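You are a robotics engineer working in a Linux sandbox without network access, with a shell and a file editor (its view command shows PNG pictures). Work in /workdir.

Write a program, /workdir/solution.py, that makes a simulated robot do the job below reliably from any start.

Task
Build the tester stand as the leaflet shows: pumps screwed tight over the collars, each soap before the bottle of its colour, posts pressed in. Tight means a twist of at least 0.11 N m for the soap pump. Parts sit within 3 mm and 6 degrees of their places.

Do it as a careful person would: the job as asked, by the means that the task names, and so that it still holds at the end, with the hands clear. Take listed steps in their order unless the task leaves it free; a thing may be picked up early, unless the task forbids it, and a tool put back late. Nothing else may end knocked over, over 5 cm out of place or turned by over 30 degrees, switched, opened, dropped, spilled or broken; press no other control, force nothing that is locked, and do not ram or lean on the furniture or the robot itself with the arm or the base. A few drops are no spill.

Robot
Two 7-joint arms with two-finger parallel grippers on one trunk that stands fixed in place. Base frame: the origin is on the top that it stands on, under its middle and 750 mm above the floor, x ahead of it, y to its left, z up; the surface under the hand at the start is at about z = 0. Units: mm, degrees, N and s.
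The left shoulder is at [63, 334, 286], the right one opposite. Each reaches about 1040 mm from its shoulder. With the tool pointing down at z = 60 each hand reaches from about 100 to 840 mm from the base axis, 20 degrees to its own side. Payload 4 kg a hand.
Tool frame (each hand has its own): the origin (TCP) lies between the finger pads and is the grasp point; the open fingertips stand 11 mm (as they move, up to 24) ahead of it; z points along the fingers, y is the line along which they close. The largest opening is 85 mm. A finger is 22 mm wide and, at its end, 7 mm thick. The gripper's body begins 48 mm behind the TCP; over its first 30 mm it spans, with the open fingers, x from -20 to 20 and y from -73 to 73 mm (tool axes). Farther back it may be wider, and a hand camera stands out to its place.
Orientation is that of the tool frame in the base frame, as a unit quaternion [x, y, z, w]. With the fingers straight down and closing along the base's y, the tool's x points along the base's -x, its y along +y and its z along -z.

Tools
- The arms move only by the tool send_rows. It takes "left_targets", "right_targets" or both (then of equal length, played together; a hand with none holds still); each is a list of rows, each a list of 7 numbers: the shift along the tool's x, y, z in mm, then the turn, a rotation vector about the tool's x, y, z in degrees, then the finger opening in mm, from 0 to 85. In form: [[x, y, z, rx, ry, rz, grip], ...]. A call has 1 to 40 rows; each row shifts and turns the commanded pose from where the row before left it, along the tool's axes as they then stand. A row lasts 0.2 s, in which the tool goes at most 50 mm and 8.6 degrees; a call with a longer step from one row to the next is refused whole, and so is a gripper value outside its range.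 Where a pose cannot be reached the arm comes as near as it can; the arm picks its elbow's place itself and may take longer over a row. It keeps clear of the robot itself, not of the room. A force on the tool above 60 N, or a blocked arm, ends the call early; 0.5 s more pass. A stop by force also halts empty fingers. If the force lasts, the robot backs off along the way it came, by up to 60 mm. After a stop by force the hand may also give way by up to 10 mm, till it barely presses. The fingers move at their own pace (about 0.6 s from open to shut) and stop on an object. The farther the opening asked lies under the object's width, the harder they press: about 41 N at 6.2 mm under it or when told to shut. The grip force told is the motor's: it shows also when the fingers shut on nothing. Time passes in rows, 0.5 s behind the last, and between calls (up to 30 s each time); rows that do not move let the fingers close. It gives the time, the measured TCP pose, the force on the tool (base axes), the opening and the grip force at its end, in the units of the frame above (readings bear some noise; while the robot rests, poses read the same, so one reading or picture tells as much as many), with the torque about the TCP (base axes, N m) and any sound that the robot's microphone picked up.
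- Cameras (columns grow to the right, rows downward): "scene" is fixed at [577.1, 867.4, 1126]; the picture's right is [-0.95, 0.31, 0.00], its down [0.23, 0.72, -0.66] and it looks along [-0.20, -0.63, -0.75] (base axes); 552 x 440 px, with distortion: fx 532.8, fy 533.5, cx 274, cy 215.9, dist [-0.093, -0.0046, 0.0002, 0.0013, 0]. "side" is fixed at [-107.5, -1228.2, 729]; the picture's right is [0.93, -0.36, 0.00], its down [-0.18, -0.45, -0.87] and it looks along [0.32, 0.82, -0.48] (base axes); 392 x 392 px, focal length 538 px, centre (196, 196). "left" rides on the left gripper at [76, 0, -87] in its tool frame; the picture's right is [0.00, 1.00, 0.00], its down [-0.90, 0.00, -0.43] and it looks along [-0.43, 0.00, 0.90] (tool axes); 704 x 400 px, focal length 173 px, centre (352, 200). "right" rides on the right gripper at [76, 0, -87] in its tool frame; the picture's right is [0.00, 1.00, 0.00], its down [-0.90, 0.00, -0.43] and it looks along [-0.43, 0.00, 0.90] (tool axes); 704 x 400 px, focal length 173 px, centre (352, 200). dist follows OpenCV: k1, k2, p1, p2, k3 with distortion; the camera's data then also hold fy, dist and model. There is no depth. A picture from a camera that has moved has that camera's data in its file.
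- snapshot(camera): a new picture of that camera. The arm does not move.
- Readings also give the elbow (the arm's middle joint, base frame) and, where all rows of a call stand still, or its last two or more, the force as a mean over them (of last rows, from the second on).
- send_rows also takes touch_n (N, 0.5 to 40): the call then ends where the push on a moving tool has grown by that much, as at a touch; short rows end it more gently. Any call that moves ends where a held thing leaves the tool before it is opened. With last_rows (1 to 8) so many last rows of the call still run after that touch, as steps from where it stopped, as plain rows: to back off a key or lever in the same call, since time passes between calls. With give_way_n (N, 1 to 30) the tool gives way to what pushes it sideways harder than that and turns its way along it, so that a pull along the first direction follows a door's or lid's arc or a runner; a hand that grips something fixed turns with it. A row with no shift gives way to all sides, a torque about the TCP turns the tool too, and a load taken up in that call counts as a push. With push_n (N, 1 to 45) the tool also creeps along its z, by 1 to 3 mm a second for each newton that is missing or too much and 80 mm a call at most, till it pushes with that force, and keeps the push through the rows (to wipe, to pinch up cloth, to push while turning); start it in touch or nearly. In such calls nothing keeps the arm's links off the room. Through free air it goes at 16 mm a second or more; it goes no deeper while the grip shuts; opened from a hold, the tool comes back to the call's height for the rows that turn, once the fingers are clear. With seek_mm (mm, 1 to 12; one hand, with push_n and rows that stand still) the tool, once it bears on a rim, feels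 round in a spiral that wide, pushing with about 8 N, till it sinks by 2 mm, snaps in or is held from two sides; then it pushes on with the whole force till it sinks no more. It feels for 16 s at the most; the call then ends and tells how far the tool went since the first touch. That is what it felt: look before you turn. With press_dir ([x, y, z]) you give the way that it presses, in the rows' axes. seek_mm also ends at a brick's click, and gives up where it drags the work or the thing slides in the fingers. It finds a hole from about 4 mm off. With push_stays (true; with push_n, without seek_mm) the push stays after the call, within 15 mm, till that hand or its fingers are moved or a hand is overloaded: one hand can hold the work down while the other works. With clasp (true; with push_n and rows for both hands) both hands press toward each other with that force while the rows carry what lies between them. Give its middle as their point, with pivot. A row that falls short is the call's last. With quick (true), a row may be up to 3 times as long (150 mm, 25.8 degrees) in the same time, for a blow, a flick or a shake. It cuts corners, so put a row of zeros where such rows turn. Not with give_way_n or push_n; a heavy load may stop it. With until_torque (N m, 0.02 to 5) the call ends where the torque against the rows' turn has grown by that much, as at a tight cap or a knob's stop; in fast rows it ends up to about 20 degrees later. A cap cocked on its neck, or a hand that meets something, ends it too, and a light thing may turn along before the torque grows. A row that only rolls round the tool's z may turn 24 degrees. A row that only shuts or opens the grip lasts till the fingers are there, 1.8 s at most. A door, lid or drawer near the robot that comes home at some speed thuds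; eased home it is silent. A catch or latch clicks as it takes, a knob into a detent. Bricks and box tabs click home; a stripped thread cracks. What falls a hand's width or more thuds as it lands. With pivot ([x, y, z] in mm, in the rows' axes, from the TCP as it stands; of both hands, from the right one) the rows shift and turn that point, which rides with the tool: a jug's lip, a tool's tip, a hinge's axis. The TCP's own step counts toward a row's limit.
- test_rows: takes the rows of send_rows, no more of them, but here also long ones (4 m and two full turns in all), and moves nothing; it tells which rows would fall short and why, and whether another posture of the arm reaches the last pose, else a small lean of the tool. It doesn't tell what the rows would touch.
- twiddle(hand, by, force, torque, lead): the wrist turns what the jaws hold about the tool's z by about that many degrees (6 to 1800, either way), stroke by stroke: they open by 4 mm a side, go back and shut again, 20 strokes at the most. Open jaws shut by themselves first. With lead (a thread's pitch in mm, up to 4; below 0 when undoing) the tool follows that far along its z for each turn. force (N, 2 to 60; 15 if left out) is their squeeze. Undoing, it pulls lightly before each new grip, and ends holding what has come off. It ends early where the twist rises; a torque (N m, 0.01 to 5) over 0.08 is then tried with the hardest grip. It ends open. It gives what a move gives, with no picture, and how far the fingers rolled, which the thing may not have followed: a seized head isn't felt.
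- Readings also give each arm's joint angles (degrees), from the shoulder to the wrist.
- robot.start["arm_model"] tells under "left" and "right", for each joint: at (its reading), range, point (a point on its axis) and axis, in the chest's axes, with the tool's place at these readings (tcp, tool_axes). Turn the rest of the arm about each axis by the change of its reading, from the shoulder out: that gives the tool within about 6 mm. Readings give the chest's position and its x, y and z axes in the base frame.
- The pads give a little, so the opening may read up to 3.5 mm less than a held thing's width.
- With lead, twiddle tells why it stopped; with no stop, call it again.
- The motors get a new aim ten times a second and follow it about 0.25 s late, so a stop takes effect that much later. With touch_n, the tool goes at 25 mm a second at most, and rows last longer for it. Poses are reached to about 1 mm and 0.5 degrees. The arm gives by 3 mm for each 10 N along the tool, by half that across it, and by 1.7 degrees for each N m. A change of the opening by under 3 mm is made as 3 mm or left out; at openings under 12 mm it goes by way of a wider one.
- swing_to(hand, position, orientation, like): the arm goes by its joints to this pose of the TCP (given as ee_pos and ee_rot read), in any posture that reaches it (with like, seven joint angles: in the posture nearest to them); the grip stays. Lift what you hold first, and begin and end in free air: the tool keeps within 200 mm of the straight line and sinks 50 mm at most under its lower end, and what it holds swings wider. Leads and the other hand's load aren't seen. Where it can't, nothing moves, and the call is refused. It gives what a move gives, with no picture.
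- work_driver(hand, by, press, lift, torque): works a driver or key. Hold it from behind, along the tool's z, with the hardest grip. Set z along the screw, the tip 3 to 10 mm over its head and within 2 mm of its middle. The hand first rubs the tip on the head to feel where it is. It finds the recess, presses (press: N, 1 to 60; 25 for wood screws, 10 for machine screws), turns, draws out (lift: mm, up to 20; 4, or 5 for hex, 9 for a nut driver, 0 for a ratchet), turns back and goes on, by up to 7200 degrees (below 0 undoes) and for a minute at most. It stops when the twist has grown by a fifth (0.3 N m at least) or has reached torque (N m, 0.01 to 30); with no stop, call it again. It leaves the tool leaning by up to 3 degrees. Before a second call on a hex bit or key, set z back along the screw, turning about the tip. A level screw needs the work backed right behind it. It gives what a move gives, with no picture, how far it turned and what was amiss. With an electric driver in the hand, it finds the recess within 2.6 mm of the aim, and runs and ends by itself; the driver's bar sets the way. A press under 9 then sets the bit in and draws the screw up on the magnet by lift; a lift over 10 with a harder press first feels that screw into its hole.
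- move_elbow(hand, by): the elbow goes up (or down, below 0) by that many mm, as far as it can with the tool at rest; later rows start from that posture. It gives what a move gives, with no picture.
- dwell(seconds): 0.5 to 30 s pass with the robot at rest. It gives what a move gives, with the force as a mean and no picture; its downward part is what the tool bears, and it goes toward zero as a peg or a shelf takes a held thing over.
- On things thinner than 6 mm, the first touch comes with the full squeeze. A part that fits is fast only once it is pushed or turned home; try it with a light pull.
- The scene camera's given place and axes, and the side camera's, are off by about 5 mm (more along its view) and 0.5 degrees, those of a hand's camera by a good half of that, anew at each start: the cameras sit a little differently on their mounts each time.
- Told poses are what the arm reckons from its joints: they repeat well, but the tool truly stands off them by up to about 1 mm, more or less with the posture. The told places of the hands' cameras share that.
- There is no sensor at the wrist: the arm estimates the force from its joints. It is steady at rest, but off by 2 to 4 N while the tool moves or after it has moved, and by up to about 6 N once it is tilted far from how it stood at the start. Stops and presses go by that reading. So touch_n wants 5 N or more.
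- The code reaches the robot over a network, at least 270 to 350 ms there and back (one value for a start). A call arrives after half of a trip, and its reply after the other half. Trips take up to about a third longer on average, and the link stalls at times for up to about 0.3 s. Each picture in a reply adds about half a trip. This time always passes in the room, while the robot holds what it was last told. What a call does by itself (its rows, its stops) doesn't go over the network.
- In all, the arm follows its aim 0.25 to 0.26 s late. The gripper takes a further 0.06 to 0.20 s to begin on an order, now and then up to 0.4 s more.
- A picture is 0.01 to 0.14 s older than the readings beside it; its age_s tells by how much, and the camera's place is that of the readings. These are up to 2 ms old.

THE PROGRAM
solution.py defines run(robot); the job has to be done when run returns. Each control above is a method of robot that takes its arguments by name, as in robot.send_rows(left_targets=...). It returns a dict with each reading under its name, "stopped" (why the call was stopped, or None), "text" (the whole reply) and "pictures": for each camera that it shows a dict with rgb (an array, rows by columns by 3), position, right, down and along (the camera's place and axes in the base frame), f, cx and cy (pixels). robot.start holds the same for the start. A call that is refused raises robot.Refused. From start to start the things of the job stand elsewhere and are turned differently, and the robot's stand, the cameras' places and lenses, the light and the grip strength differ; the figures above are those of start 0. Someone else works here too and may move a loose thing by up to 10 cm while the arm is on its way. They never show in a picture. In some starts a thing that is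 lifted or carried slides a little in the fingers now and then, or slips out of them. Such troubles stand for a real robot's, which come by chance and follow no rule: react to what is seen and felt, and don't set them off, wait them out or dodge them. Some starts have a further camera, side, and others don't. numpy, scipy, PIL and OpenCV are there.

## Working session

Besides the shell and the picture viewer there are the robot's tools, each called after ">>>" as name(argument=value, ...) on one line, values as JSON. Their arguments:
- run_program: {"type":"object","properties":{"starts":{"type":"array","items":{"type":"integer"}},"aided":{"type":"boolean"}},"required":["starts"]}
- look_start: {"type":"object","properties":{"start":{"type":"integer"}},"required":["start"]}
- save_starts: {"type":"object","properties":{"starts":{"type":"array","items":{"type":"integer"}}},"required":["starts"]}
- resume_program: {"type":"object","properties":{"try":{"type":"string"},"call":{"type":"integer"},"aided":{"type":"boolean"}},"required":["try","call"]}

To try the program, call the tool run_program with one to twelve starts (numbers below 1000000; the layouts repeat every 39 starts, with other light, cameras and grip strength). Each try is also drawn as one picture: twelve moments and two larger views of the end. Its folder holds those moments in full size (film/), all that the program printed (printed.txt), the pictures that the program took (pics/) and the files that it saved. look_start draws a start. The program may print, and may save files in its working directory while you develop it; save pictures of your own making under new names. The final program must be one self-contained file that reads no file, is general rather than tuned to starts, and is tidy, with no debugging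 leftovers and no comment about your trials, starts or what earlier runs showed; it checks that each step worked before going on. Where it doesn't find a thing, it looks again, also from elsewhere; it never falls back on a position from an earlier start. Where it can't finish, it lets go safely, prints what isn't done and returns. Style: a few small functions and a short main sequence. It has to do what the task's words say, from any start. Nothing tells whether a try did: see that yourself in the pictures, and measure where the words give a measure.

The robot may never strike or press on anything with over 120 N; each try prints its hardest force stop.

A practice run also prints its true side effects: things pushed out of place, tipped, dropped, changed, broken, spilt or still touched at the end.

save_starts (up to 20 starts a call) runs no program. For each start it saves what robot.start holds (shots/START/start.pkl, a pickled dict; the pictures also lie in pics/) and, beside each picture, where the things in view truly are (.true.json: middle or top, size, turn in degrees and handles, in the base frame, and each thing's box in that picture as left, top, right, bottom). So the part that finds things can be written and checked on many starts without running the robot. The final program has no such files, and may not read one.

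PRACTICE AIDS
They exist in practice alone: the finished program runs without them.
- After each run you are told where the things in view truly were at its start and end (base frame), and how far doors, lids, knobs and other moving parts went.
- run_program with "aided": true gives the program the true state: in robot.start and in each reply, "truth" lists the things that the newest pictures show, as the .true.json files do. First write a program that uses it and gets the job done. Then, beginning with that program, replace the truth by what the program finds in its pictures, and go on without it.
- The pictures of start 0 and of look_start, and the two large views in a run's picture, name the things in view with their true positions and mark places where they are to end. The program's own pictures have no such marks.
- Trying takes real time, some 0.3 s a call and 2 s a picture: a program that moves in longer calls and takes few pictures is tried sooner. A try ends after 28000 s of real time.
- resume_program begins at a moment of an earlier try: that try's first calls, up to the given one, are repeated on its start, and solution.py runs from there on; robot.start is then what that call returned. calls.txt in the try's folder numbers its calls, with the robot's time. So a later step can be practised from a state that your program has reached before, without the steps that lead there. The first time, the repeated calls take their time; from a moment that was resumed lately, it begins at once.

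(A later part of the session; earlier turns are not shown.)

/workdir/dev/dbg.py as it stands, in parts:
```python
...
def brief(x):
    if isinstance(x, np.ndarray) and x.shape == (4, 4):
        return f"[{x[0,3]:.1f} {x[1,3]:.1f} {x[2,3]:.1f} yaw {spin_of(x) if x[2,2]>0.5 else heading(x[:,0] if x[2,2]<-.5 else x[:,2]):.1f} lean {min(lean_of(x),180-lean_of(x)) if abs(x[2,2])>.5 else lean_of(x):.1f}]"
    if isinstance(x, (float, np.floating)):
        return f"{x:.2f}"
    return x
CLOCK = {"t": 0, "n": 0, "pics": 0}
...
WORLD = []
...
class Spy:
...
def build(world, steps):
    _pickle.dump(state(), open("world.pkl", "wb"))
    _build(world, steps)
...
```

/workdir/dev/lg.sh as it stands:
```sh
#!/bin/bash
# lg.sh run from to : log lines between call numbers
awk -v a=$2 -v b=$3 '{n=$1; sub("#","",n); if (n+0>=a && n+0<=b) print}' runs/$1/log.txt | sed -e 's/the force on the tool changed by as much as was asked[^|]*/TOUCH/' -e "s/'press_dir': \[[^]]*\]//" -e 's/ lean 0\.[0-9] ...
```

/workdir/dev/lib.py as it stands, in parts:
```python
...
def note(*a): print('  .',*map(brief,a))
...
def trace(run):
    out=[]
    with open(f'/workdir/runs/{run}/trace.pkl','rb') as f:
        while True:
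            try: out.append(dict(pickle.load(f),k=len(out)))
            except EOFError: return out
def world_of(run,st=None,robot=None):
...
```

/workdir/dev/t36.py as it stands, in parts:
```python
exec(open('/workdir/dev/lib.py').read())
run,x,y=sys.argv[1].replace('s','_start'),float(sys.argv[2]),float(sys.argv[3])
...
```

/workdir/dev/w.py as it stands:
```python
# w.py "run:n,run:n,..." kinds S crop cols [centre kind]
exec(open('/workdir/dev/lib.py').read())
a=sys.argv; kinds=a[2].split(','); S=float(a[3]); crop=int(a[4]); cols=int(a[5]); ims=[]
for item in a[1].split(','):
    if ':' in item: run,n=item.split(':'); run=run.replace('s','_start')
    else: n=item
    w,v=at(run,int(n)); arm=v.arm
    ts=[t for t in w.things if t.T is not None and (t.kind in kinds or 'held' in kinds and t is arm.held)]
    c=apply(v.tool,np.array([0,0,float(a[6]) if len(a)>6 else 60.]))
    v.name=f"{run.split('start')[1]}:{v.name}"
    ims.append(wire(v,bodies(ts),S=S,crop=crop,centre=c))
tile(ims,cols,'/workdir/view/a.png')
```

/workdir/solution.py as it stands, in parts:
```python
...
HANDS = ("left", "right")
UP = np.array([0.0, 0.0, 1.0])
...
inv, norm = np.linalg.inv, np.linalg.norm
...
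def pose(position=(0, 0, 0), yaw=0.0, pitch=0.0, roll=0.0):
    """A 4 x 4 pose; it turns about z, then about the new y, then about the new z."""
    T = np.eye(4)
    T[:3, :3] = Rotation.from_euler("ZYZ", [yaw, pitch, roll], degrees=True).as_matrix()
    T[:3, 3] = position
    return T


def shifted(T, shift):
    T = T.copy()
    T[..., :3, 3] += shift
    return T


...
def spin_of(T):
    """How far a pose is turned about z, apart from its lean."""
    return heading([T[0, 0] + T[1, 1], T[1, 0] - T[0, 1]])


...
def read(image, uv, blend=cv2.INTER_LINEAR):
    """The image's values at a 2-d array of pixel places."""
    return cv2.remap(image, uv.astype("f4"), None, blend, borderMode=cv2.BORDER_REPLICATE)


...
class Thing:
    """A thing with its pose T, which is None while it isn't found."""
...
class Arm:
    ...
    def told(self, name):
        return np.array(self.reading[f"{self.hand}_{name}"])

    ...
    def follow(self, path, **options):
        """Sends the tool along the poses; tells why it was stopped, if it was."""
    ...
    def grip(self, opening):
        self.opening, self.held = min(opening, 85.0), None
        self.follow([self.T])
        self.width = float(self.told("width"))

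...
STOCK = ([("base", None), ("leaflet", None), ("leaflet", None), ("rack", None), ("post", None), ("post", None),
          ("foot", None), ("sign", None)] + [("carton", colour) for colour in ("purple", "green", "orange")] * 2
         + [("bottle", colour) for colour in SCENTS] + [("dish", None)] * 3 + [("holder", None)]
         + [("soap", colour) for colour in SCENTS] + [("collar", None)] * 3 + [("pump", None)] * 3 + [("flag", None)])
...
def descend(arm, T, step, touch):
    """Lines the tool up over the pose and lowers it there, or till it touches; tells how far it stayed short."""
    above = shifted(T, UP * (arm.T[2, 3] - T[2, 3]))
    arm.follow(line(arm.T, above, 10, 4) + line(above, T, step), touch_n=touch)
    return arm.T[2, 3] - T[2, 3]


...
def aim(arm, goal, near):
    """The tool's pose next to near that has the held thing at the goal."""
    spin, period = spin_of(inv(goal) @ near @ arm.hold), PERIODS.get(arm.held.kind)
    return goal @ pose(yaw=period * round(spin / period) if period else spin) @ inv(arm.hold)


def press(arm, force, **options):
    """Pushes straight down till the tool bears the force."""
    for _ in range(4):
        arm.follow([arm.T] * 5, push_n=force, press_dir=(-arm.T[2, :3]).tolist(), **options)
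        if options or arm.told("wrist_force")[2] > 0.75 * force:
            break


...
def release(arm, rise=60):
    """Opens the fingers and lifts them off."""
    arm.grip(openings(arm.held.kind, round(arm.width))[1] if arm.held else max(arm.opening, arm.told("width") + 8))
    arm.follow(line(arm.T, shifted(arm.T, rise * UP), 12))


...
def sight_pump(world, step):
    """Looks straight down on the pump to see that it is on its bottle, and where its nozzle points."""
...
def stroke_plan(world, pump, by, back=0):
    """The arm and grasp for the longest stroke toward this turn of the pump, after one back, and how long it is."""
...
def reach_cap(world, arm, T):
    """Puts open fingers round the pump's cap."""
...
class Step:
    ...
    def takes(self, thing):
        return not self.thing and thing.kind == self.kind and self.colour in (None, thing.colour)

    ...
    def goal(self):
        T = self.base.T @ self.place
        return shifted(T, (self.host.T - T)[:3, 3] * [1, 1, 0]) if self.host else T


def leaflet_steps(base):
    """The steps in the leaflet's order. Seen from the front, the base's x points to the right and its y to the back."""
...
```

View /workdir/view/a.png

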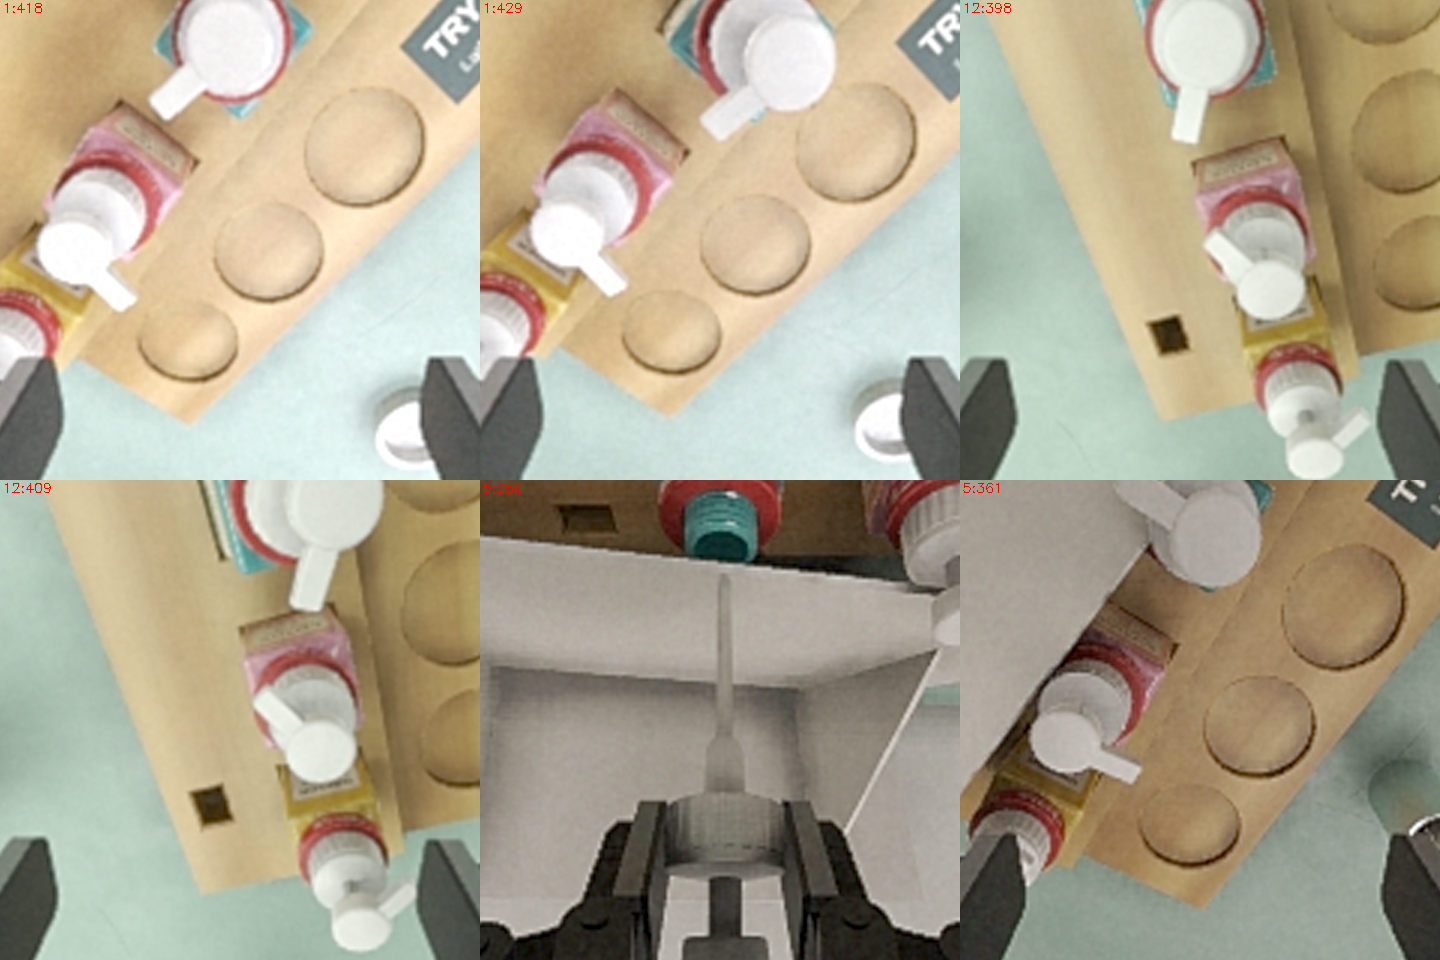

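```bash
cd /workdir; for r in 025_start6 025_start7 025_start8 025_start13 025_start14 025_start15 028_start0 028_start3 028_start15 028_start22; do echo == $r; grep -E "^#[0-9]+ t[0-9]+ (seat|pump|stroke)" runs/$r/log.txt | awk '{ if ($3=="seat") printf "seat(by %s z %s %s) ", $4,$5,$6; else if ($3=="pump") {printf "N%s ", $NF} else if ($3=="stroke" && /torque/) printf "TOTAL %s\n", $6 }'; echo; done; sed -n '/^def seat_pump/,/^def screw/p' src_025/h_job.py
```

```text
== 025_start6

== 025_start7

== 025_start8

== 025_start13

== 025_start14

== 025_start15

== 028_start0

== 028_start3

== 028_start15

== 028_start22

def seat_pump(world, pump):
    """Lifts the loose pump off its thread, turns it toward where its nozzle is to start, and presses it on again."""
    arm, T, by = stroke_plan(world, pump, nozzle_error(world, pump, THREAD), 25)
    reach_cap(world, arm, T)
    arm.grip(0)
    if not 25 < arm.width < 31:
        raise Trouble("the fingers did not get hold of the pump's cap")
    turns = [(3, 0), (4, 8), (5, 16)] + [(7, turn) for turn in np.linspace(25, by, int(abs(by - 25) / 8) + 2)]
    arm.follow([shifted(T, rise * UP) @ pose(yaw=-turn) for rise, turn in turns])
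    descend(arm, shifted(T @ pose(yaw=-by), -9 * UP), 2, 6)
    z = arm.T[2, 3]
    press(arm, 8, seek_mm=3)
    note("seat", by, z - T[2, 3], arm.T[2, 3] - T[2, 3], (arm.T - T)[:2, 3])
    pump.T = pump.T @ pose(UP * (SEATED - pump.T[2, 3]), by)
    arm.opening = 44.0
    release(arm, 50)


def screw(world, step):
```

```bash
cd /workdir; grep -E " (seat|pump|stroke|lag) " runs/028_start3/log.txt | grep -v "find\|plan\|STEP\|hold" | cut -c1-200 | head -40; ls runs | grep 025 | tr '\n' ' '
```

```text
#155 t418 c56 pump 1.00 0.99  0.00 [0.7 -0.1 86.7 yaw -156.2 lean 0.4] nozzle -66.00 -66.24
#162 t452 c56 seat -15.76 -0.30  -1.30 [-0.4  0.7]
#166 t459 c57 pump 0.97 0.99  0.00 [0.1 0.1 86.6 yaw 171.7 lean 0.3] nozzle -99.00 -98.25
#166 t459 c57 lag 16.15 16.25  98.50
#173 t491 c57 seat 32.40 0.10  -0.90 [ 2.1 -2.2]
#177 t498 c58 pump 0.88 0.99  0.00 [0.2 -0.4 86.4 yaw -153.4 lean 0.5] nozzle -63.00 -63.43
#177 t498 c58 lag -2.33 -18.57  98.50
#184 t533 c59 seat -20.90 -0.10  -1.10 [-1.2 -0.9]
#188 t540 c59 pump 0.87 0.99  0.00 [-0.3 -0.3 86.6 yaw 167.9 lean 0.6] nozzle -102.00 -102.12
#188 t540 c59 lag 17.80 20.12  98.50
#195 t573 c60 seat 37.92 0.20  -0.90 [1.5 0.4]
#199 t581 c61 pump 1.00 0.99  0.00 [0.3 0.3 86.6 yaw -152.2 lean 0.4] nozzle -63.00 -62.18
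#199 t581 c61 lag -2.11 -19.82  98.50
#206 t615 c62 seat -21.92 0.30  -1.20 [ 2.2 -0.1]
#210 t622 c62 pump 0.99 0.99  0.00 [0.3 0.2 86.4 yaw 168.1 lean 0.9] nozzle -102.00 -101.86
#210 t622 c62 lag 17.79 19.86  98.50
#213 t640 c63 stroke -180.00 180.00  180.00 None [ 0.6  1.1 -1.4]
#217 t661 c63 stroke -180.00 180.00  360.00 None [ 0.3 -0.7 -1.1]
#221 t682 c64 stroke -180.00 180.00  540.00 None [ 0.2 -0.5 -0.5]
#225 t712 c64 stroke -180.00 150.00  690.00 the twist at the wrist rose to the torque asked for [ 0.4  0.4 -0.8]
#228 t717 c65 pump 1.00 0.99  0.00 [-0.4 -0.0 81.4 yaw -161.7 lean 0.2] nozzle -72.00 -71.69
#269 t832 c82 pump 0.99 0.99  0.00 [-0.3 -0.4 87.7 yaw 113.4 lean 0.5] nozzle -66.00 -66.61
#276 t866 c83 seat -15.39 0.20  -0.80 [-1.2 -1. ]
#280 t874 c84 pump 1.00 0.99  0.00 [-0.4 0.1 87.5 yaw 83.3 lean 0.1] nozzle -96.00 -96.66
#280 t874 c84 lag 14.66 14.66  98.50
#287 t906 c84 seat 29.33 0.10  -0.90 [ 1.1 -1.8]
#291 t913 c85 pump 0.90 0.99  0.00 [0.4 -0.8 87.5 yaw 116.7 lean 0.1] nozzle -63.00 -63.28
#291 t913 c85 lag -3.96 -18.72  98.50
#298 t947 c85 seat -22.68 -0.10  -2.00 [-0.   0.7]
#302 t954 c86 pump 1.00 0.99  0.00 [0.3 -0.1 87.8 yaw 93.7 lean 0.3] nozzle -87.00 -86.26
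#302 t954 c86 lag 0.24 4.26  98.50
#309 t988 c87 seat 4.50 0.00  -0.90 [-0.8 -1.5]
#313 t994 c87 pump 0.95 0.99  0.00 [0.4 0.3 87.2 yaw 83.3 lean 1.2] nozzle -96.00 -96.68
#313 t994 c87 lag 14.96 14.68  98.50
#320 t1013 c88 seat 29.64 5.40  -0.10 [ 0.  -0.9]
#324 t1019 c88 pump 0.88 0.99  0.00 [0.4 -0.1 87.4 yaw 113.7 lean 0.1] nozzle -66.00 -66.27
#324 t1019 c88 lag -0.76 -15.73  98.50
#327 t1036 c89 stroke -180.00 180.00  180.00 None [-0.9 -0.5 -0.8]
#331 t1058 c89 stroke -180.00 180.00  360.00 None [-1.3 -1.1 -1.1]
#335 t1079 c89 stroke -180.00 180.00  540.00 None [-1.2 -0.1 -1.2]
025_start13 025_start14 025_start15 025_start16 025_start17 025_start18 025_start20 025_start22 025_start4 025_start6 025_start7 025_start8 
```

```bash
cd /workdir; cat > dev/seats.sh <<'E'
#!/bin/bash
for r in "$@"; do echo "== $r"; grep -E "^#[0-9]+ t[0-9]+ c[0-9]+ (seat|pump|stroke)" runs/$r/log.txt | awk '{ if ($4=="seat") printf "(by %.0f z %.1f) ", $5,$6; else if ($4=="pump") {printf "N%.0f ", $NF} else if ($4=="stroke" && /torque/) printf "TOTAL %s ", $7; if (p) {print ""; p=0}; if ($4=="stroke" && /torque/) p=1 }'; echo; done
E
chmod +x dev/seats.sh; dev/seats.sh 025_start{6,7,8,13,14,15,16,17,18,20,22} 028_start{0,3,15,22,23,28,29,1,5,12}
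```

```text
== 025_start6
N-137 (by 54 z -0.9) N-102 (by 19 z 1.3) N-97 (by 14 z 0.2) N-95 (by 12 z 1.0) N-95 TOTAL 722.00 N-103 
N-2 (by -81 z 2.2) N-102 (by 19 z -0.1) N-99 (by 16 z 4.7) N-100 (by 17 z 1.5) N-99 TOTAL 732.00 N-108 
N170 (by 107 z 1.2) N-111 (by 28 z 0.2) N-94 (by 11 z 1.1) N-97 (by 14 z -0.6) N-98 TOTAL 722.00 N-108 

== 025_start7
N-108 (by 25 z -4.0) N-69 (by -14 z 0.1) N-96 (by 13 z 6.4) N-97 (by 14 z 0.2) N-98 TOTAL 737.00 N-105 
N-169 (by 86 z 0.2) N-96 (by 13 z 1.0) N-99 (by 16 z 1.6) N-100 (by 17 z 1.6) N-98 TOTAL 728.00 N-105 
N156 (by 121 z 1.0) N-97 (by 14 z 0.4) N-97 (by 14 z -0.1) N-97 (by 14 z 1.1) N-92 TOTAL 729.00 N-97 

== 025_start8
N128 (by 149 z 0.6) N-92 (by 9 z 1.9) N-95 (by 12 z 1.3) N-102 (by 19 z 2.0) N-98 TOTAL 723.00 N-105 
N-94 (by 11 z 0.3) N-102 (by 19 z 0.5) N-102 (by 19 z -0.5) N-96 (by 13 z 1.1) N-102 TOTAL 732.00 N-110 
N-165 (by 82 z 0.3) N109 (by 168 z -0.0) N-81 TOTAL 723.00 N-87 

== 025_start13
N-40 (by -43 z 0.2) N-68 (by -15 z 1.4) N-97 (by 14 z -0.0) N-98 (by 15 z 0.7) N-96 TOTAL 732.00 N-105 
N-123 (by 40 z -0.4) N-110 (by 27 z 0.5) N-96 (by 13 z 0.6) N-99 (by 16 z 0.9) N-98 TOTAL 722.00 N-105 
N-142 (by 59 z 0.8) N-101 (by 18 z 0.5) N-96 (by 13 z 1.6) N-103 (by 20 z 1.1) N-97 TOTAL 723.00 N-109 

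== 025_start14
N-139 (by 56 z 1.3) N-97 (by 14 z 0.1) N-97 (by 14 z 0.9) N-97 (by 14 z 0.1) N-99 TOTAL 722.00 N-111 
N-159 (by 76 z 0.7) N-97 (by 14 z 0.4) N-96 (by 13 z -0.0) N-94 (by 11 z 1.0) N-93 TOTAL 722.00 N-104 
N53 (by -136 z 6.5) N-97 (by 14 z 6.3) N-96 (by 13 z 0.6) N-97 (by 14 z -0.1) N-96 TOTAL 732.00 N-105 

== 025_start15
N117 (by 160 z -0.4) N-93 (by 10 z 0.1) N-97 (by 14 z 0.7) N-97 (by 14 z 1.6) N-95 TOTAL 732.00 N-105 
N81 (by -164 z 5.4) N-97 (by 14 z -0.4) N-99 (by 16 z -0.2) N-99 (by 16 z 0.8) N-97 TOTAL 722.00 N-107 
N1 (by -84 z 0.9) N-95 (by 12 z 0.3) N-101 (by 18 z 1.4) N-94 (by 11 z 2.1) N-98 TOTAL 722.00 N-109 

== 025_start16
N-119 (by 36 z -0.0) N-98 (by 15 z 0.6) N-100 (by 17 z 1.5) N-99 (by 16 z 0.5) N-98 TOTAL 738.00 N-107 
N99 (by 178 z 0.7) N-98 (by 15 z 1.6) N-102 (by 19 z 0.5) N-94 (by 11 z 0.9) N-102 TOTAL 738.00 N-108 
N132 (by 145 z 0.9) N-98 (by 15 z 0.9) N-99 (by 16 z 0.9) N-103 (by 20 z 1.1) N-103 TOTAL 738.00 N-110 

== 025_start17
N138 (by 139 z -3.7) N-95 (by 12 z 0.8) N-96 (by 13 z 0.3) N-100 (by 17 z 0.6) N-96 TOTAL 722.00 N-103 
N-93 (by 10 z 0.8) N-95 (by 12 z 0.4) N-98 (by 15 z 0.1) N-95 (by 12 z 0.1) N-98 TOTAL 722.00 N-107 
N-102 (by 19 z 0.7) N-101 (by 18 z 1.1) N-96 (by 13 z 1.8) N-101 (by 18 z 0.6) N-98 TOTAL 732.00 N-106 

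== 025_start18
N-26 (by -57 z -0.0) N-96 (by 13 z 0.5) N-99 (by 16 z 1.1) N-98 (by 15 z 0.6) N-93 TOTAL 722.00 N-102 
N-99 (by 16 z 6.0) N-95 (by 12 z 0.5) N-91 (by 8 z -0.4) N-99 (by 16 z 0.4) N-98 TOTAL 723.00 N-108 
N-86 (by 3 z 0.9) N-100 (by 17 z -0.0) N-97 (by 14 z 1.2) N-96 (by 13 z 6.5) N-99 TOTAL 732.00 N-110 

== 025_start20
N111 (by 166 z -0.2) N-98 (by 15 z 1.3) N-98 (by 15 z 6.0) N-102 (by 19 z 0.9) N-103 TOTAL 722.00 N-112 
N-105 (by 22 z -0.5) N-83 TOTAL 722.00 N-90 
N100 (by 177 z 1.7) N-97 (by 14 z -0.1) N-102 (by 19 z 0.1) N-97 (by 14 z 1.4) N-102 TOTAL 731.00 N-112 

== 025_start22
N-172 (by 89 z 5.8) N-100 (by 17 z 0.6) N-97 (by 14 z 0.6) N-96 (by 13 z 1.0) N-103 TOTAL 723.00 N-114 
N132 (by 145 z -0.2) N-95 (by 12 z 0.3) N-101 (by 18 z 0.4) N-95 (by 12 z -0.0) N-93 TOTAL 722.00 N-106 

== 028_start0
N94 (by -176 z -0.8) N-95 (by 27 z 0.2) N-70 (by -10 z 0.2) N-81 TOTAL 551.00 N88 
N148 (by 130 z 9.6) N-170 (by 108 z 6.0) N-61 (by -23 z -0.6) N-98 (by 31 z 0.2) N-70 (by -9 z 5.6) N-96 TOTAL 902.00 N91 
N171 (by 107 z 8.1) N165 (by 133 z 10.7) N-140 (by 78 z 0.3) N-62 (by -21 z -0.1) N-98 (by 32 z 0.7) N-68 TOTAL 722.00 N-72 

== 028_start3
N-66 (by -16 z -0.3) N-98 (by 32 z 0.1) N-63 (by -21 z -0.1) N-102 (by 38 z 0.2) N-62 (by -22 z 0.3) N-102 TOTAL 690.00 N-72 
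N-67 (by -15 z 0.2) N-97 (by 29 z 0.1) N-63 (by -23 z -0.1) N-86 (by 4 z 0.0) N-97 (by 30 z 5.4) N-66 TOTAL 722.00 N-72 
N46 (by -128 z -1.1) N-98 (by 32 z 0.1) N-65 (by -17 z 0.0) N-82 TOTAL 582.00 N39 

== 028_start15
N117 (by 161 z 11.9) N-166 (by 104 z 5.1) N-64 (by -16 z -0.4) N-95 (by 29 z 7.9) N-94 (by 32 z -0.4) N-82 TOTAL 722.00 N-98 
N81 (by -163 z -1.5) N-99 (by 34 z 0.6) N-64 (by -20 z -0.1) N-83 TOTAL 562.00 N73 
N-7 (by -75 z -1.6) N-68 (by -28 z 0.2) N-116 (by 54 z 0.5) N-62 (by -20 z 1.1) N-98 (by 33 z 0.1) N-66 TOTAL 722.00 N-75 

== 028_start22
N-102 (by 20 z -0.5) N-52 (by -50 z 0.5) N50 (by -152 z -1.7) N-119 (by 54 z 1.0) N-65 (by -16 z -0.4) N-84 TOTAL 582.00 N42 
N-173 (by 91 z 12.6) N-151 (by 89 z -0.1) N-65 (by -15 z 0.4) N-98 (by 35 z 0.3) N-64 (by -16 z 0.7) N-98 TOTAL 683.00 N-77 
N80 (by -162 z -0.9) N-99 (by 35 z 0.2) N-65 (by -16 z -0.2) N-81 TOTAL 562.00 N67 

== 028_start23
N42 (by -124 z -0.2) N123 (by 175 z 12.3) N-147 (by 85 z 13.0) N-126 (by 64 z 9.1) N-124 (by 62 z 10.1) N-127 TOTAL 732.00 N-137 
N-30 (by -52 z 0.5) N-100 (by 35 z 0.1) N-64 (by -18 z 0.1) N-83 (by 1 z 0.1) N-83 (by 2 z -0.1) N-83 TOTAL 660.00 N-40 
N-119 (by 37 z 0.3) N-113 (by 51 z 7.7) N-112 (by 50 z 0.3) N-77 (by 10 z 0.4) N-87 (by 25 z 0.2) N-64 TOTAL 722.00 N-71 

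== 028_start28
N-3 (by -79 z -0.9) N-97 (by 30 z 0.4) N-68 (by -13 z -0.2) N-79 TOTAL 636.00 N-13 
N-117 (by 35 z -1.1) N-67 (by -30 z -0.4) N-119 (by 57 z 0.3) N-62 (by -21 z 0.0) N-99 (by 33 z 0.1) N-68 TOTAL 722.00 N-71 
N-131 (by 49 z -0.2) N-129 (by 67 z -0.6) N-84 (by 22 z 0.2) N-81 (by 19 z -0.1) N-84 (by 22 z 1.0) N-82 TOTAL 722.00 N-96 

== 028_start29
N91 (by -173 z -1.1) N-95 (by 27 z 0.2) N-69 (by -13 z 0.0) N-82 TOTAL 558.00 N87 
N20 (by -102 z 0.7) N-92 (by 20 z 0.6) N-87 (by 20 z 0.2) N-87 (by 25 z 0.5) N-86 (by 24 z -0.1) N-87 TOTAL 738.00 N-92 
N33 (by -115 z 0.1) N-97 (by 30 z 0.7) N-68 (by -14 z 11.0) N-81 (by -1 z 0.1) N-83 (by 2 z -0.1) N-81 TOTAL 612.00 N27 

== 028_start1
N-101 (by 19 z 0.2) N-99 (by 35 z 0.2) N-98 (by 36 z 0.6) N-98 (by 36 z 0.8) N-98 (by 36 z 0.2) N-95 TOTAL 732.00 N-107 
N-100 (by 18 z 0.5) N-98 (by 33 z 0.7) N-98 (by 36 z 0.0) N-95 (by 33 z 0.3) N-97 (by 35 z -0.1) N-98 TOTAL 723.00 N-107 
N169 (by 109 z 12.4) N-81 
== 028_start5
N24 (by -106 z -1.0) N-126 (by 64 z 0.4) N-62 (by -21 z 0.2) N-81 (by -3 z 0.2) N-84 (by 3 z -0.1) N-82 TOTAL 659.00 N-15 
N148 (by 130 z 13.4) N-174 (by 110 z 0.0) N-59 (by -28 z 0.1) N-105 (by 42 z 0.1) N-59 (by -28 z 0.2) N-85 TOTAL 729.00 N-91 
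N38 
== 028_start12
N131 (by 147 z 11.0) N176 (by 122 z 6.0) N-77 (by 10 z 0.6) N-55 (by -39 z 0.4) N-109 (by 41 z 0.6) N-68 TOTAL 722.00 N-61 
N40 (by -122 z -0.8) N-95 (by 26 z 0.2) N-72 (by -7 z 0.1) N-76 (by -8 z 0.0) N-84 TOTAL 612.00 N34 
N151 (by 127 z 10.3) N-107 
```

```bash
cd /workdir; cat dev/dbg.py; cat dev/cap.py; echo ---; cat dev/x2.py | head -60; dev/lg.sh 028_start3 140 160 150
```

```text
np.set_printoptions(precision=1, suppress=True, linewidth=200)
import time as _time, pickle as _pickle
LOG = open("log.txt", "w")
def brief(x):
    if isinstance(x, np.ndarray) and x.shape == (4, 4):
        return f"[{x[0,3]:.1f} {x[1,3]:.1f} {x[2,3]:.1f} yaw {spin_of(x) if x[2,2]>0.5 else heading(x[:,0] if x[2,2]<-.5 else x[:,2]):.1f} lean {min(lean_of(x),180-lean_of(x)) if abs(x[2,2])>.5 else lean_of(x):.1f}]"
    if isinstance(x, (float, np.floating)):
        return f"{x:.2f}"
    return x
CLOCK = {"t": 0, "n": 0, "pics": 0}
TRUTH, CAP = {}, [1e9]
def true_error(thing):
    names = {"base": "stand base", "dish": "dish", "bottle": "bottle", "collar": "collar", "soap": "round", "holder": "holder", "sign": "sign", "pump": "pump"}
    near = [t for t in TRUTH.get("now") or [] if names.get(thing.kind, "?") in t["name"]]
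    if not near or thing.T is None:
        return ""
    centre = apply(thing.T, thing.middle * UP)
    t = min(near, key=lambda t: norm(centre - t["centre"]))
    return f"ERR {centre - t['centre']} tilt {t.get('tilt')}" if thing.kind != "pump" or norm(centre - t["centre"]) < 25 else ""
def note(*a):
    err = true_error(a[1]) if a[0] in ("plan", "sits", "hold") else true_error(WORLD[0].base) if a[0] == "track" else ""
    print(f"#{CLOCK['n']} t{CLOCK['t']:.0f} c{_time.process_time():.0f}", *map(brief, a[:3]), err, *map(brief, a[3:]), flush=True, file=LOG)
def state():
    w = WORLD[0]
    return dict(n=CLOCK["n"], table=w.table, active=w.active and w.active.hand, truth=TRUTH.get("now"),
                things=[(t.kind, t.T, t.colour, t.placed) for t in w.things],
                arms=[dict(T=a.T, lens=a.lens, rest=a.rest, white=a.white, opening=a.opening, width=float(a.told("width")), hold=a.hold, held=w.things.index(a.held) if a.held else None) for a in w.arms])
_call, _look = Arm.call, Arm.look
class TimeUp(BaseException):
    pass
def _logged(self, control, **k):
    if CLOCK["t"] > CAP[0]:
        raise TimeUp
    try:
        return _call(self, control, **k)
    finally:
        r = self.reading
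        CLOCK["n"] += 1; CLOCK["t"] = r["time_s"]
        extra = [l for l in r["text"].splitlines() if not l.startswith(("left_", "right_", "time_s", "chest", "left j", "right j", "truth"))]
        opts = {a: b for a, b in k.items() if "targets" not in a and a not in ("hand", "like", "position", "orientation", "press_dir")}
        q = self.told('joint angles')
        print(f"  {CLOCK['n']} t{CLOCK['t']:.0f} {self.hand[0]} {control[:5]} {opts or ''} {brief(self.T)} w{self.told('width')} F{self.told('wrist_force')} q3 {q[2]:.0f} q7 {q[6]:.0f}", " | ".join(extra)[:300], flush=True, file=LOG)
def _looked(self):
    view = _look(self)
    CLOCK["n"] += 1; CLOCK["pics"] += 1
    print(f"  {CLOCK['n']} {self.hand[0]} look", file=LOG, flush=True)
    with open("trace.pkl", "ab") as f:
        _pickle.dump(dict(state(), hand=self.hand), f)
    return view
Arm.call, Arm.look = _logged, _looked
WORLD = []
_init = World.__init__
class Spy:
    def __init__(self, robot):
        self._robot = robot
    def __getattr__(self, name):
        return getattr(self._robot, name)
    def snapshot(self, **k):
        r = self._robot.snapshot(**k)
        t = r.get("truth")
        TRUTH["now"] = t.get("things") if isinstance(t, dict) else t
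        return r
def _winit(self, robot):
    WORLD[:] = [self]; _init(self, Spy(robot))
World.__init__ = _winit
_build, _run = build, run
def build(world, steps):
    _pickle.dump(state(), open("world.pkl", "wb"))
    _build(world, steps)
def run(robot):
    try:
        _run(robot)
    except TimeUp:
        print("time up")
    print(CLOCK, round(_time.process_time()))
CAP[0] = 2400
---


def run(robot):
    world = World(robot)
    wake(world)
    survey(world)
    _pickle.dump(state(), open("world.pkl", "wb"))
    print("MISSING", [t for t in world.things if t.T is None], CLOCK)
 140 t379 l [340.6 -4.2 77.5 yaw 30.8 lean 34.8] w85.2 F[ 3.1 2. -0.3] q3 10 q7 -133 
 141 l look
#141 t379 find pump 0.61 [358.3 6.1 14.1 yaw -149.3 lean 90.2] moved 0.55 2
#141 t379 plan pump [358.2 6.1 14.2 yaw -149.4 lean 90.2] 3.12 left [340.3 -4.5 28.1 yaw 30.6 lean 35.2] [422.8 -230.9 119.3 yaw 86.7 lean 55.0] 28.70
 142 t382 l [340.4 -4.0 77.7 yaw 30.9 lean 34.7] w38.9 F[ 2.9 1.8 -0.5] q3 10 q7 -133 
 143 t385 l T8 [340.5 -4.2 27.7 yaw 30.9 lean 35.4] w38.9 F[2.3 1.1 0.5] q3 11 q7 -139 
 144 t386 l [340.5 -4.1 27.9 yaw 30.9 lean 35.3] w28.8 F[2.4 1. 0.5] q3 11 q7 -139 
 145 t389 l T9 [340.7 -4.3 73.4 yaw 30.8 lean 35.3] w28.8 F[3.2 0.9 1.2] q3 10 q7 -134 
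 146 t396 l [422.6 -231.2 224.2 yaw 86.5 lean 54.7] w28.8 F[-0.5 -1. -0.2] q3 -36 q7 -75 
 147 l look
#147 t396 hold pump 0.36 [ 0.4 -0.3 -1.2] -0.21
#147 t396 track 0.79 [0.6 0.3] ERR [ 0.3 -0. 0. ] tilt 0 0.17
#147 t396 host 0.91 [0. 0.1] 
 148 t399 l T8 [422.2 -232.0 204.5 yaw 86.4 lean 55.1] w28.8 F[ 0.2 -0.6 0.4] q3 -39 q7 -70 
 149 l look
#149 t399 hold pump 0.40 [ 0.1 -0.2 -1.4] -0.14
#149 t399 track 0.73 [-0.1 0.2] ERR [ 0.5 0. -0. ] tilt 0 0.02
#149 t399 host 0.84 [0.1 0. ] 
 150 t406 l T6 [423.3 -232.3 118.8 yaw 86.8 lean 54.8] w28.8 F[-1.2 -1.1 4.4] q3 -49 q7 -56 
#150 t406 short -0.07 -0.07 [ 0.2 -0.9]
 151 t407 l [423.3 -231.4 116.3 yaw 86.8 lean 54.8] w54.0 F[-0.7 -0.9 0.3] q3 -49 q7 -55 
 152 t409 l [423.2 -231.4 176.9 yaw 86.8 lean 54.8] w54.0 F[-0.6 -1. 0.6] q3 -41 q7 -66 
 153 t412 l move_ {'by': 38.41311552794048} [423.3 -231.2 176.6 yaw 86.8 lean 54.8] w54.0 F[-0.7 -0.8 -0.4] q3 -15 q7 -53 
 154 t418 l [381.7 -185.4 182.8 yaw -57.9] w84.8 F[1.4 1. 0.8] q3 -3 q7 -1 
 155 l look
#155 t418 track 0.80 [ 0.2 -0.6] ERR [-0.1 -0.1 -0. ] tilt 0 0.12
#155 t418 host 0.37 [0. 0.] 
#155 t418 pump 1.00 0.99 0.00 [0.7 -0.1 86.7 yaw -156.2] nozzle -66.00 -66.24
 156 t423 l [420.9 -245.2 185.7 yaw 20.7] w43.6 F[ 0. -0.4 0.9] q3 12 q7 -75 
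 157 t426 l T8 [421.9 -245.4 126.9 yaw 20.6] w43.6 F[1.5 0.3 3. ] q3 12 q7 -74 
 158 t428 l [422.2 -245.4 127.4 yaw 20.6] w28.8 F[1.5 0.7 3. ] q3 12 q7 -74 
 159 t429 l [421.7 -245.6 134.4 yaw 21.1] w28.8 F[ 2.5 -1.8 1.5] q3 12 q7 -75 
 160 t432 l [421.3 -245.1 134.4 yaw 4.8] w28.8 F[ 1.4 0.1 -1.4] q3 11 q7 -59 
```

```bash
cd /workdir; dev/lg.sh 028_start5 318 337 230; python3 dev/w.py 028s5:329,331,338,344 leaflet,pump 2 400 4 60
```

```text
 318 t1068 r T8 [361.2 -66.2 120.3 yaw -173.9] w44.0 F[1.3 3.5 2.2] q3 -36 q7 121 
 319 t1080 r twidd {'by': 180.0, 'force': 15, 'torque': 0.18, 'lead': 3.0} [360.4 -66.1 120.2 yaw 169.6] w43.6 F[3.1 1.8 0. ] q3 -32 q7 107 fingers rolled: 9.0 | strokes: 2 | stopped: the twist at the wrist rose to the torque aske
#319 t1080 stroke -180.00 9.00 729.00 the twist at the wrist rose to the torque asked for [-1.2 0.4 -0.3]
 320 t1082 r [360.1 -66.0 170.8 yaw 169.6] w43.6 F[1.4 3.5 2.1] q3 -35 q7 111 
 321 t1087 r [300.7 -116.9 182.8 yaw 41.6] w85.2 F[1.8 3.1 1.1] q3 -10 q7 -3 
 322 r look
#322 t1087 track 0.95 [-0.2 -0.2] ERR [ 0.3 -0.4 0. ] tilt 0 -0.01
#322 t1087 host 0.58 [ 0. -0.] 
#322 t1087 pump 1.00 0.99 0.00 [0.5 -0.1 80.6 yaw 88.9] nozzle -93.00 -91.11
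#322 t1087 STEP pump at [38, 19] [583.6 124.9 18.7 yaw -57.5 lean 77.0] [inf] 10.30 None
 323 t1097 r [166.8 -716.8 339.6 yaw -74.7] w85.2 F[0.7 2.6 0.9] q3 45 q7 11 
 324 t1103 l [566.3 159.3 160.1 yaw 122.6 lean 17.4] w84.8 F[-0.4 0.1 -0.9] q3 23 q7 -108 
 325 l look
#325 t1103 find pump 0.35 [583.8 124.4 18.6 yaw -57.6 lean 76.1] moved 0.49 10
#325 t1103 plan pump [583.9 124.3 18.3 yaw -57.5 lean 75.5] ERR [ 0.8 -1.1 4.4] tilt 76 9.42 left [562.9 157.1 29.1 yaw 122.5 lean 14.5] [85.9 -110.9 34.6 yaw 135.0] 4.60
 326 t1109 l [622.1 194.9 85.2 yaw 122.7 lean 14.7] w84.8 F[0.8 0.4 0.9] q3 22 q7 -102 
 327 l look
 328 t1112 l [503.2 119.6 181.3 yaw 122.1 lean 14.4] w84.8 F[ 0.3 -0.4 -1.5] q3 28 q7 -118 
 329 l look
 330 t1115 l [563.2 156.9 138.1 yaw 122.9 lean 14.4] w84.8 F[ 1.5 -1.1 -1.1] q3 25 q7 -109 
 331 l look
#331 t1115 find pump 0.34 [582.4 127.0 19.5 yaw -57.7 lean 75.1] moved 3.36 12
#331 t1115 plan pump [582.3 127.0 19.6 yaw -57.7 lean 74.8] ERR [-0.6 1.7 5.6] tilt 76 9.41 left [561.5 160.1 30.0 yaw 122.3 lean 15.2] [85.9 -110.9 34.6 yaw 135.0] 4.60
 332 t1120 l [563.0 156.7 138.0 yaw 122.8 lean 14.5] w14.8 F[ 1.2 -1.2 -1.2] q3 25 q7 -109 
 333 t1125 l T8 [561.1 160.2 30.0 yaw 122.0 lean 15.4] w14.8 F[ 0.2 -0.7 1.3] q3 16 q7 -95 
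 334 t1126 l [561.0 160.2 30.3 yaw 122.0 lean 15.4] w4.4 F[ 0.1 -0.8 1.6] q3 16 q7 -95 
 335 t1130 l T9 [561.3 160.2 75.4 yaw 122.0 lean 15.4] w4.4 F[ 0.8 1.5 -1.6] q3 20 q7 -100 
 336 t1139 l [293.4 -85.5 159.9 yaw -88.9 lean 3.7] w4.4 F[-0.4 0.5 -3.9] q3 -22 q7 19 
 337 t1143 l [84.7 -112.8 76.0 yaw 135.0 lean 4.1] w4.4 F[ 1.7 -0.5 -1.7] q3 -49 q7 97 
```

View /workdir/view/a.png

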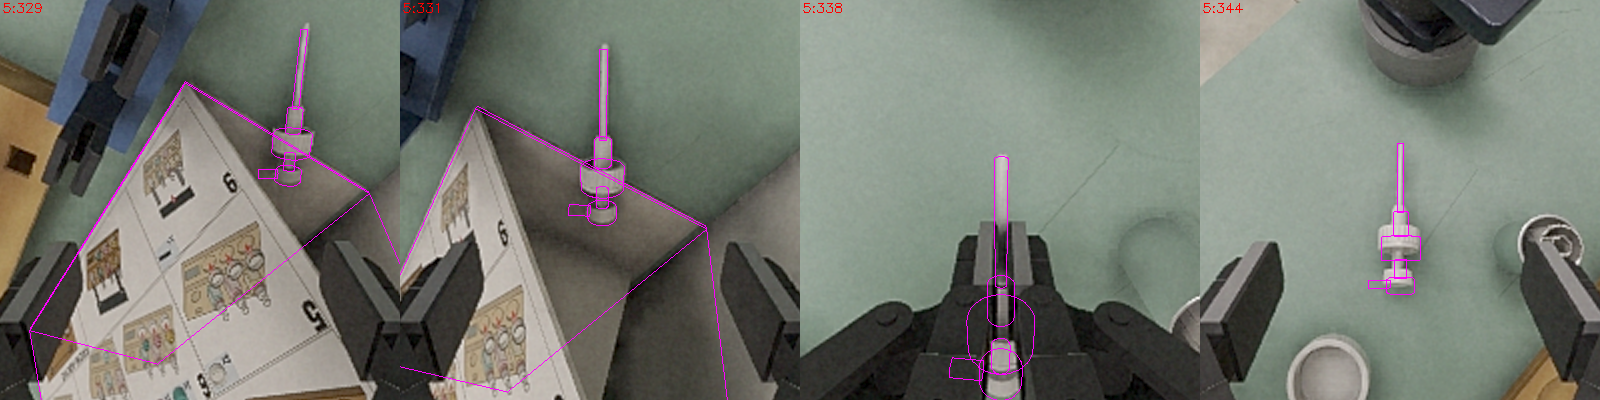

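```bash
cd /workdir
head -30 dev/x1.py; cat dev/xh.py | head -40; cat build.sh; cat src/b_view.py | sed -n 1,75p
```

```text
def run(robot):
    L,R=Arm(robot,'left'),Arm(robot,'right')
    def pp(R,tag,G,P,w,z0,z1,top=150):
        R.opening=w; over(R,at(G,G[2,3]+50),top); snap(R); R.move(G,touch_n=8); print(R.grip(0)); say(R,tag+' grip'); snap(R)
        R.move(at(G,top),step=20); R.T=R.measured; snap(R)
        over(R,at(P,z0),top); snap(R)
        R.move(at(P,z1),step=2,touch_n=6); R.reading['stopped']=bool(R.reading['stopped']); say(R,tag+' touch'); snap(R)
        R.follow([R.T]*5,push_n=10); say(R,tag+' push')
        R.grip(w); R.move(at(P,P[2,3]+60)); snap(R); R.T=R.measured
    pp(L,'dish',tool([154,-68,tip(56)+8],-90),tool(onbase(-106,-62.6,60),-6),70,70,30)
    over(L,L.from_polar(30,330,335,0,0,0),335)
    pp(R,'soap',tool([284,-424,tip(39)+13],0),tool(onbase(-106,-62.6,70),-6),50,80,40)
    pp(R,'holder',tool([421,-459,tip(40)+42],90),tool(onbase(112,19,130),84),54,120,60,200)
    over(R,tool([350,-230,300],90,-50),300)
    for yaw,w in ((0,85),(-90,85),(0,30)):
        L.opening=w; over(L,tool([350,30,230],yaw),300); snap(R); robot.snapshot(camera='side'); print(L.told('ee_pos'),L.told('ee_rot').round(4).tolist(),L.told('width'))
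    over(L,L.from_polar(30,330,335,0,0,0),335)
    over(R,tool([280,-100,250],160,-40),300); snap(R)
    print(R.reading['text'])

np.set_printoptions(precision=1,suppress=True,linewidth=170)
def tip(w): return 24.3-57.15*(1-np.cos(np.arcsin((w/2-5)/57.15)))
def say(a,tag,text=False):
    r=a.reading
    print(tag,'t',r['time_s'],'stop',r['stopped'],'pos',a.told('ee_pos'),'F',a.told('wrist_force'),'M',np.round(a.told('wrist_torque'),2).tolist(),'w',a.told('width'),a.told('grip_force'),'q',np.round(a.told('joint angles')).astype(int), 'snd' if 'sound' in r else '', r.get('sound',''))
    if text: print('   >>',' | '.join(l for l in r['text'].splitlines() if not l.startswith(('left_','right_','time_s','chest')))[:600])
def over(a,B,z=260):
    A=a.T.copy(); A[2,3]=max(z,A[2,3]); a.move(A); C=B.copy(); C[2,3]=z
    a.follow(a.arc(a.T,C)); 
    if norm(a.measured[:3,3]-C[:3,3])>3: say(a,'SHORT',True)
    a.move(B)
def snap(a): a.robot.snapshot(camera=a.hand)
def at(T,z): T=T.copy(); T[2,3]=z; return T
BASE=pose([327.4,-116.6,0],83.95)
def onbase(x,y,z): return apply(BASE,np.array([x,y,z],float))

def best(a,Ts):
    e=a.ease(np.array(Ts)); print('ease',round(e.max()),'of',e.argmax()); return Ts[e.argmax()]
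#!/bin/bash
# usage: build.sh [extra files...]  -> solution.py
cd /workdir; cat src/*.py "$@" > solution.py; python3 -m py_compile solution.py && wc -l solution.py


# ---------------------------------------------------------------- pictures

def log_colour(rgb, blur):
    """Per pixel log(G / R), log(G / B) and log(G)."""
    L = np.log(cv2.GaussianBlur(rgb.astype("f4"), (0, 0), blur) + 4)
    return np.dstack([L[..., 1] - L[..., 0], L[..., 1] - L[..., 2], L[..., 1]])


def settle(colours, centre, radius):
    """The mode of the colours next to a guess of its hue."""
    for _ in range(5):
        near = colours[norm(colours[:, :2] - centre[:2], axis=1) < radius]
        if len(near) < 60:
            break
        centre = np.median(near, axis=0)
    return centre


def table_colour(rgb, known=None):
    """The green of the table, which serves as the white card of each picture."""
    colours = log_colour(rgb, 1.2)[::3, ::3].reshape(-1, 3)
    colours = colours[colours[:, 2] > 3.9]
    if known is None:
        grey = settle(colours, np.array([-0.02, 0.04, 5.0]), 0.07)
        known = grey + [0.16, 0.045, 0.0]
    return settle(colours, known, 0.05)


HUES = {  # hue, its tolerance, least saturation
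    "wood": (113, 16, 0.22), "yellow": (101, 11, 0.3), "red": (178, 14, 0.3), "pink": (-161, 17, 0.13),
    "teal": (-1, 16, 0.3), "blue": (-48, 20, 0.25), "purple": (-105, 20, 0.2), "green": (76, 14, 0.25),
    "orange": (120, 14, 0.4),
}


def ramp(x, low, high):
    return np.clip((x - low) / (high - low), 0, 1)


class View:
    """A picture with its camera; colours are told relative to the table's."""

    def __init__(self, data, table):
        self.rgb, self.table = data["rgb"], table
        self.scale = np.array([data["f"], data.get("fy", data["f"])])
        self.centre = np.array([data["cx"], data["cy"]]) - 0.5
        self.dist = data.get("dist")
        self.told = np.eye(4)
        self.told[:3] = np.array([data[k] for k in ("right", "down", "along", "position")]).T
        self.T = self.told
        self.colour = log_colour(self.rgb, 0.7) - table.astype("f4")
        self.shade = self.rgb.astype("f4") / np.float32(np.exp(table[2]))
        self.rim = np.pad(np.zeros(np.array(self.rgb.shape[:2]) - 8, "f4"), 4, constant_values=FAR)
        self.blind = self.rim
        self.maps = {}

    def project(self, points):
        """Pixels and depths of points."""
        p = (points - self.T[:3, 3]) @ self.T[:3, :3]
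        xy = p[..., :2] / np.maximum(p[..., 2:], 1.0)
        if self.dist is not None:
            r = np.minimum((xy ** 2).sum(-1, keepdims=True), 1.0)
            xy = xy * (1 + self.dist[0] * r + self.dist[1] * r * r)
        return xy * self.scale + self.centre, p[..., 2]

    def paint(self, image, corners, value):
        """Fills what a convex body covers in the picture."""
        depth = (corners - self.T[:3, 3]) @ self.T[:3, 2] - 10
        front, back = corners[depth > 0, None], corners[depth <= 0]
        if len(front):
            share = depth[depth > 0, None] / (depth[depth > 0, None] - depth[depth <= 0])
            cut = (front + share[..., None] * (back - front)).reshape(-1, 3)
            uv = self.project(np.vstack([front[:, 0], cut]))[0]
```

```bash
cd /workdir; cat > dev/res.py <<'E'
# res.py run n experiment.py : builds solution.py that resumes with the world as it was at look n
exec(open('/workdir/dev/lib.py').read())
import base64,subprocess
run,n=sys.argv[1].replace('s','_start'),int(sys.argv[2])
st=[s for s in trace(run) if s['n']<=n][-1]; w=world_of(run,st); print('state of',st['n'])
st['shoulders']=[a.shoulder for a in w.arms]; st['truth']=None
open('/workdir/dev/_res.py','w').write(f'''
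import base64 as _b
ST=_pickle.loads(_b.b64decode({base64.b64encode(pickle.dumps(st))!r}))
def resumed(robot):
    w=object.__new__(World); WORLD[:]=[w]; w.table=ST['table']; w.wall=Thing('wall',w.table); w.arms=[]
    for hand,d,s in zip(HANDS,ST['arms'],ST['shoulders']):
        a=object.__new__(Arm); a.robot,a.hand,a.side,a.shoulder=Spy(robot),hand,1 if hand=='left' else -1,s
        a.column=Thing('column',pose(s*[1,1,0])); a.opening,a.held,a.hold,a.rest,a.mishaps=d['opening'],None,d['hold'],d['rest'],[]
        a.lens,a.white,a.heard,a.width=d['lens'],d['white'],'',d['width']; a.note(robot.start); w.arms.append(a)
    w.things=[Thing(k,None,c) for k,c in STOCK]+[w.wall,Thing('mast',np.eye(4))]+[a.column for a in w.arms]; w.base=w.things[0]
    for t,(k,T,c,p) in zip(w.things,ST['things']): t.T,t.placed=T,p
    for a,d in zip(w.arms,ST['arms']): a.held=w.things[d['held']] if d['held'] is not None else None
    w.active=next((a for a in w.arms if a.hand==ST['active']),None); CLOCK['n']={n}
    steps=leaflet_steps(w.base)
    for step in steps:
        for t in w.things:
            if t.placed and step.takes(t) and norm((t.T-step.goal())[:2,3])<10: step.thing,step.done=t,True
    return w,steps
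''')
subprocess.run(['./build.sh','dev/dbg.py','dev/_res.py']+sys.argv[3:],cwd='/workdir')
E
cat > dev/x3.py <<'E'
def run(robot):
    w,steps=resumed(robot); arm=w.active; step=steps[6]; pump=arm.held
    def say(tag): print(tag, brief(arm.T), 'w',arm.told('width'),'F',arm.told('wrist_force'),'M',np.round(arm.told('wrist_torque'),2).tolist(), arm.reading['stopped'] or '', arm.reading.get('heard',''))
    def sight(tag):
        sight_pump(w,step); print('==',tag,'nozzle',round(spin_of(inv(w.base.T)@pump.T),1))
    def grasp(by):
        a,T,_=stroke_plan(w,pump,by); assert a is arm; reach_cap(w,arm,T); arm.grip(0); say('grip'); return arm.T.copy()
    def go(T,z,turn,**k):
        arm.follow([shifted(T,z*UP)@pose(yaw=-turn)]*3,**k); say(f' z{z} t{turn}')
    def off(turn):
        pump.T=pump.T@pose(yaw=turn); arm.opening=44.; release(arm,50)
    T=aim(arm,step.goal(),arm.T); descend(arm,shifted(T,5*UP),3,6); say('above seat'); release(arm)
    pump.T=step.goal(); pump.placed=True; step.thing=pump
    sight('dropped')
    T=grasp(40)
    for t in (5,10,15,20,25,30): go(T,0,t)
    off(30); sight('30 ccw, no lift, no press')
    T=grasp(40); descend(arm,shifted(T,-9*UP),2,6); press(arm,8,seek_mm=3); say('pressed'); off(0); sight('pressed')
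    T=grasp(40)
    for t in (3,6,9,12,15,20,25): go(T,0,t)
    off(25); sight('25 ccw, no lift, after press')
    T=grasp(40)
    for z,t in ((1,0),(2,0),(3,0),(3,3),(3,6),(4,6),(4,9),(5,9),(5,12),(6,12),(6,15),(7,15),(7,20),(7,25)): go(T,z,t)
    go(T,3,25); go(T,0,25)
    off(25); sight('25 ccw with lift')
E
python3 dev/res.py 028s3 149 dev/x3.py
```

```text
1744 solution.py
state of 149
```

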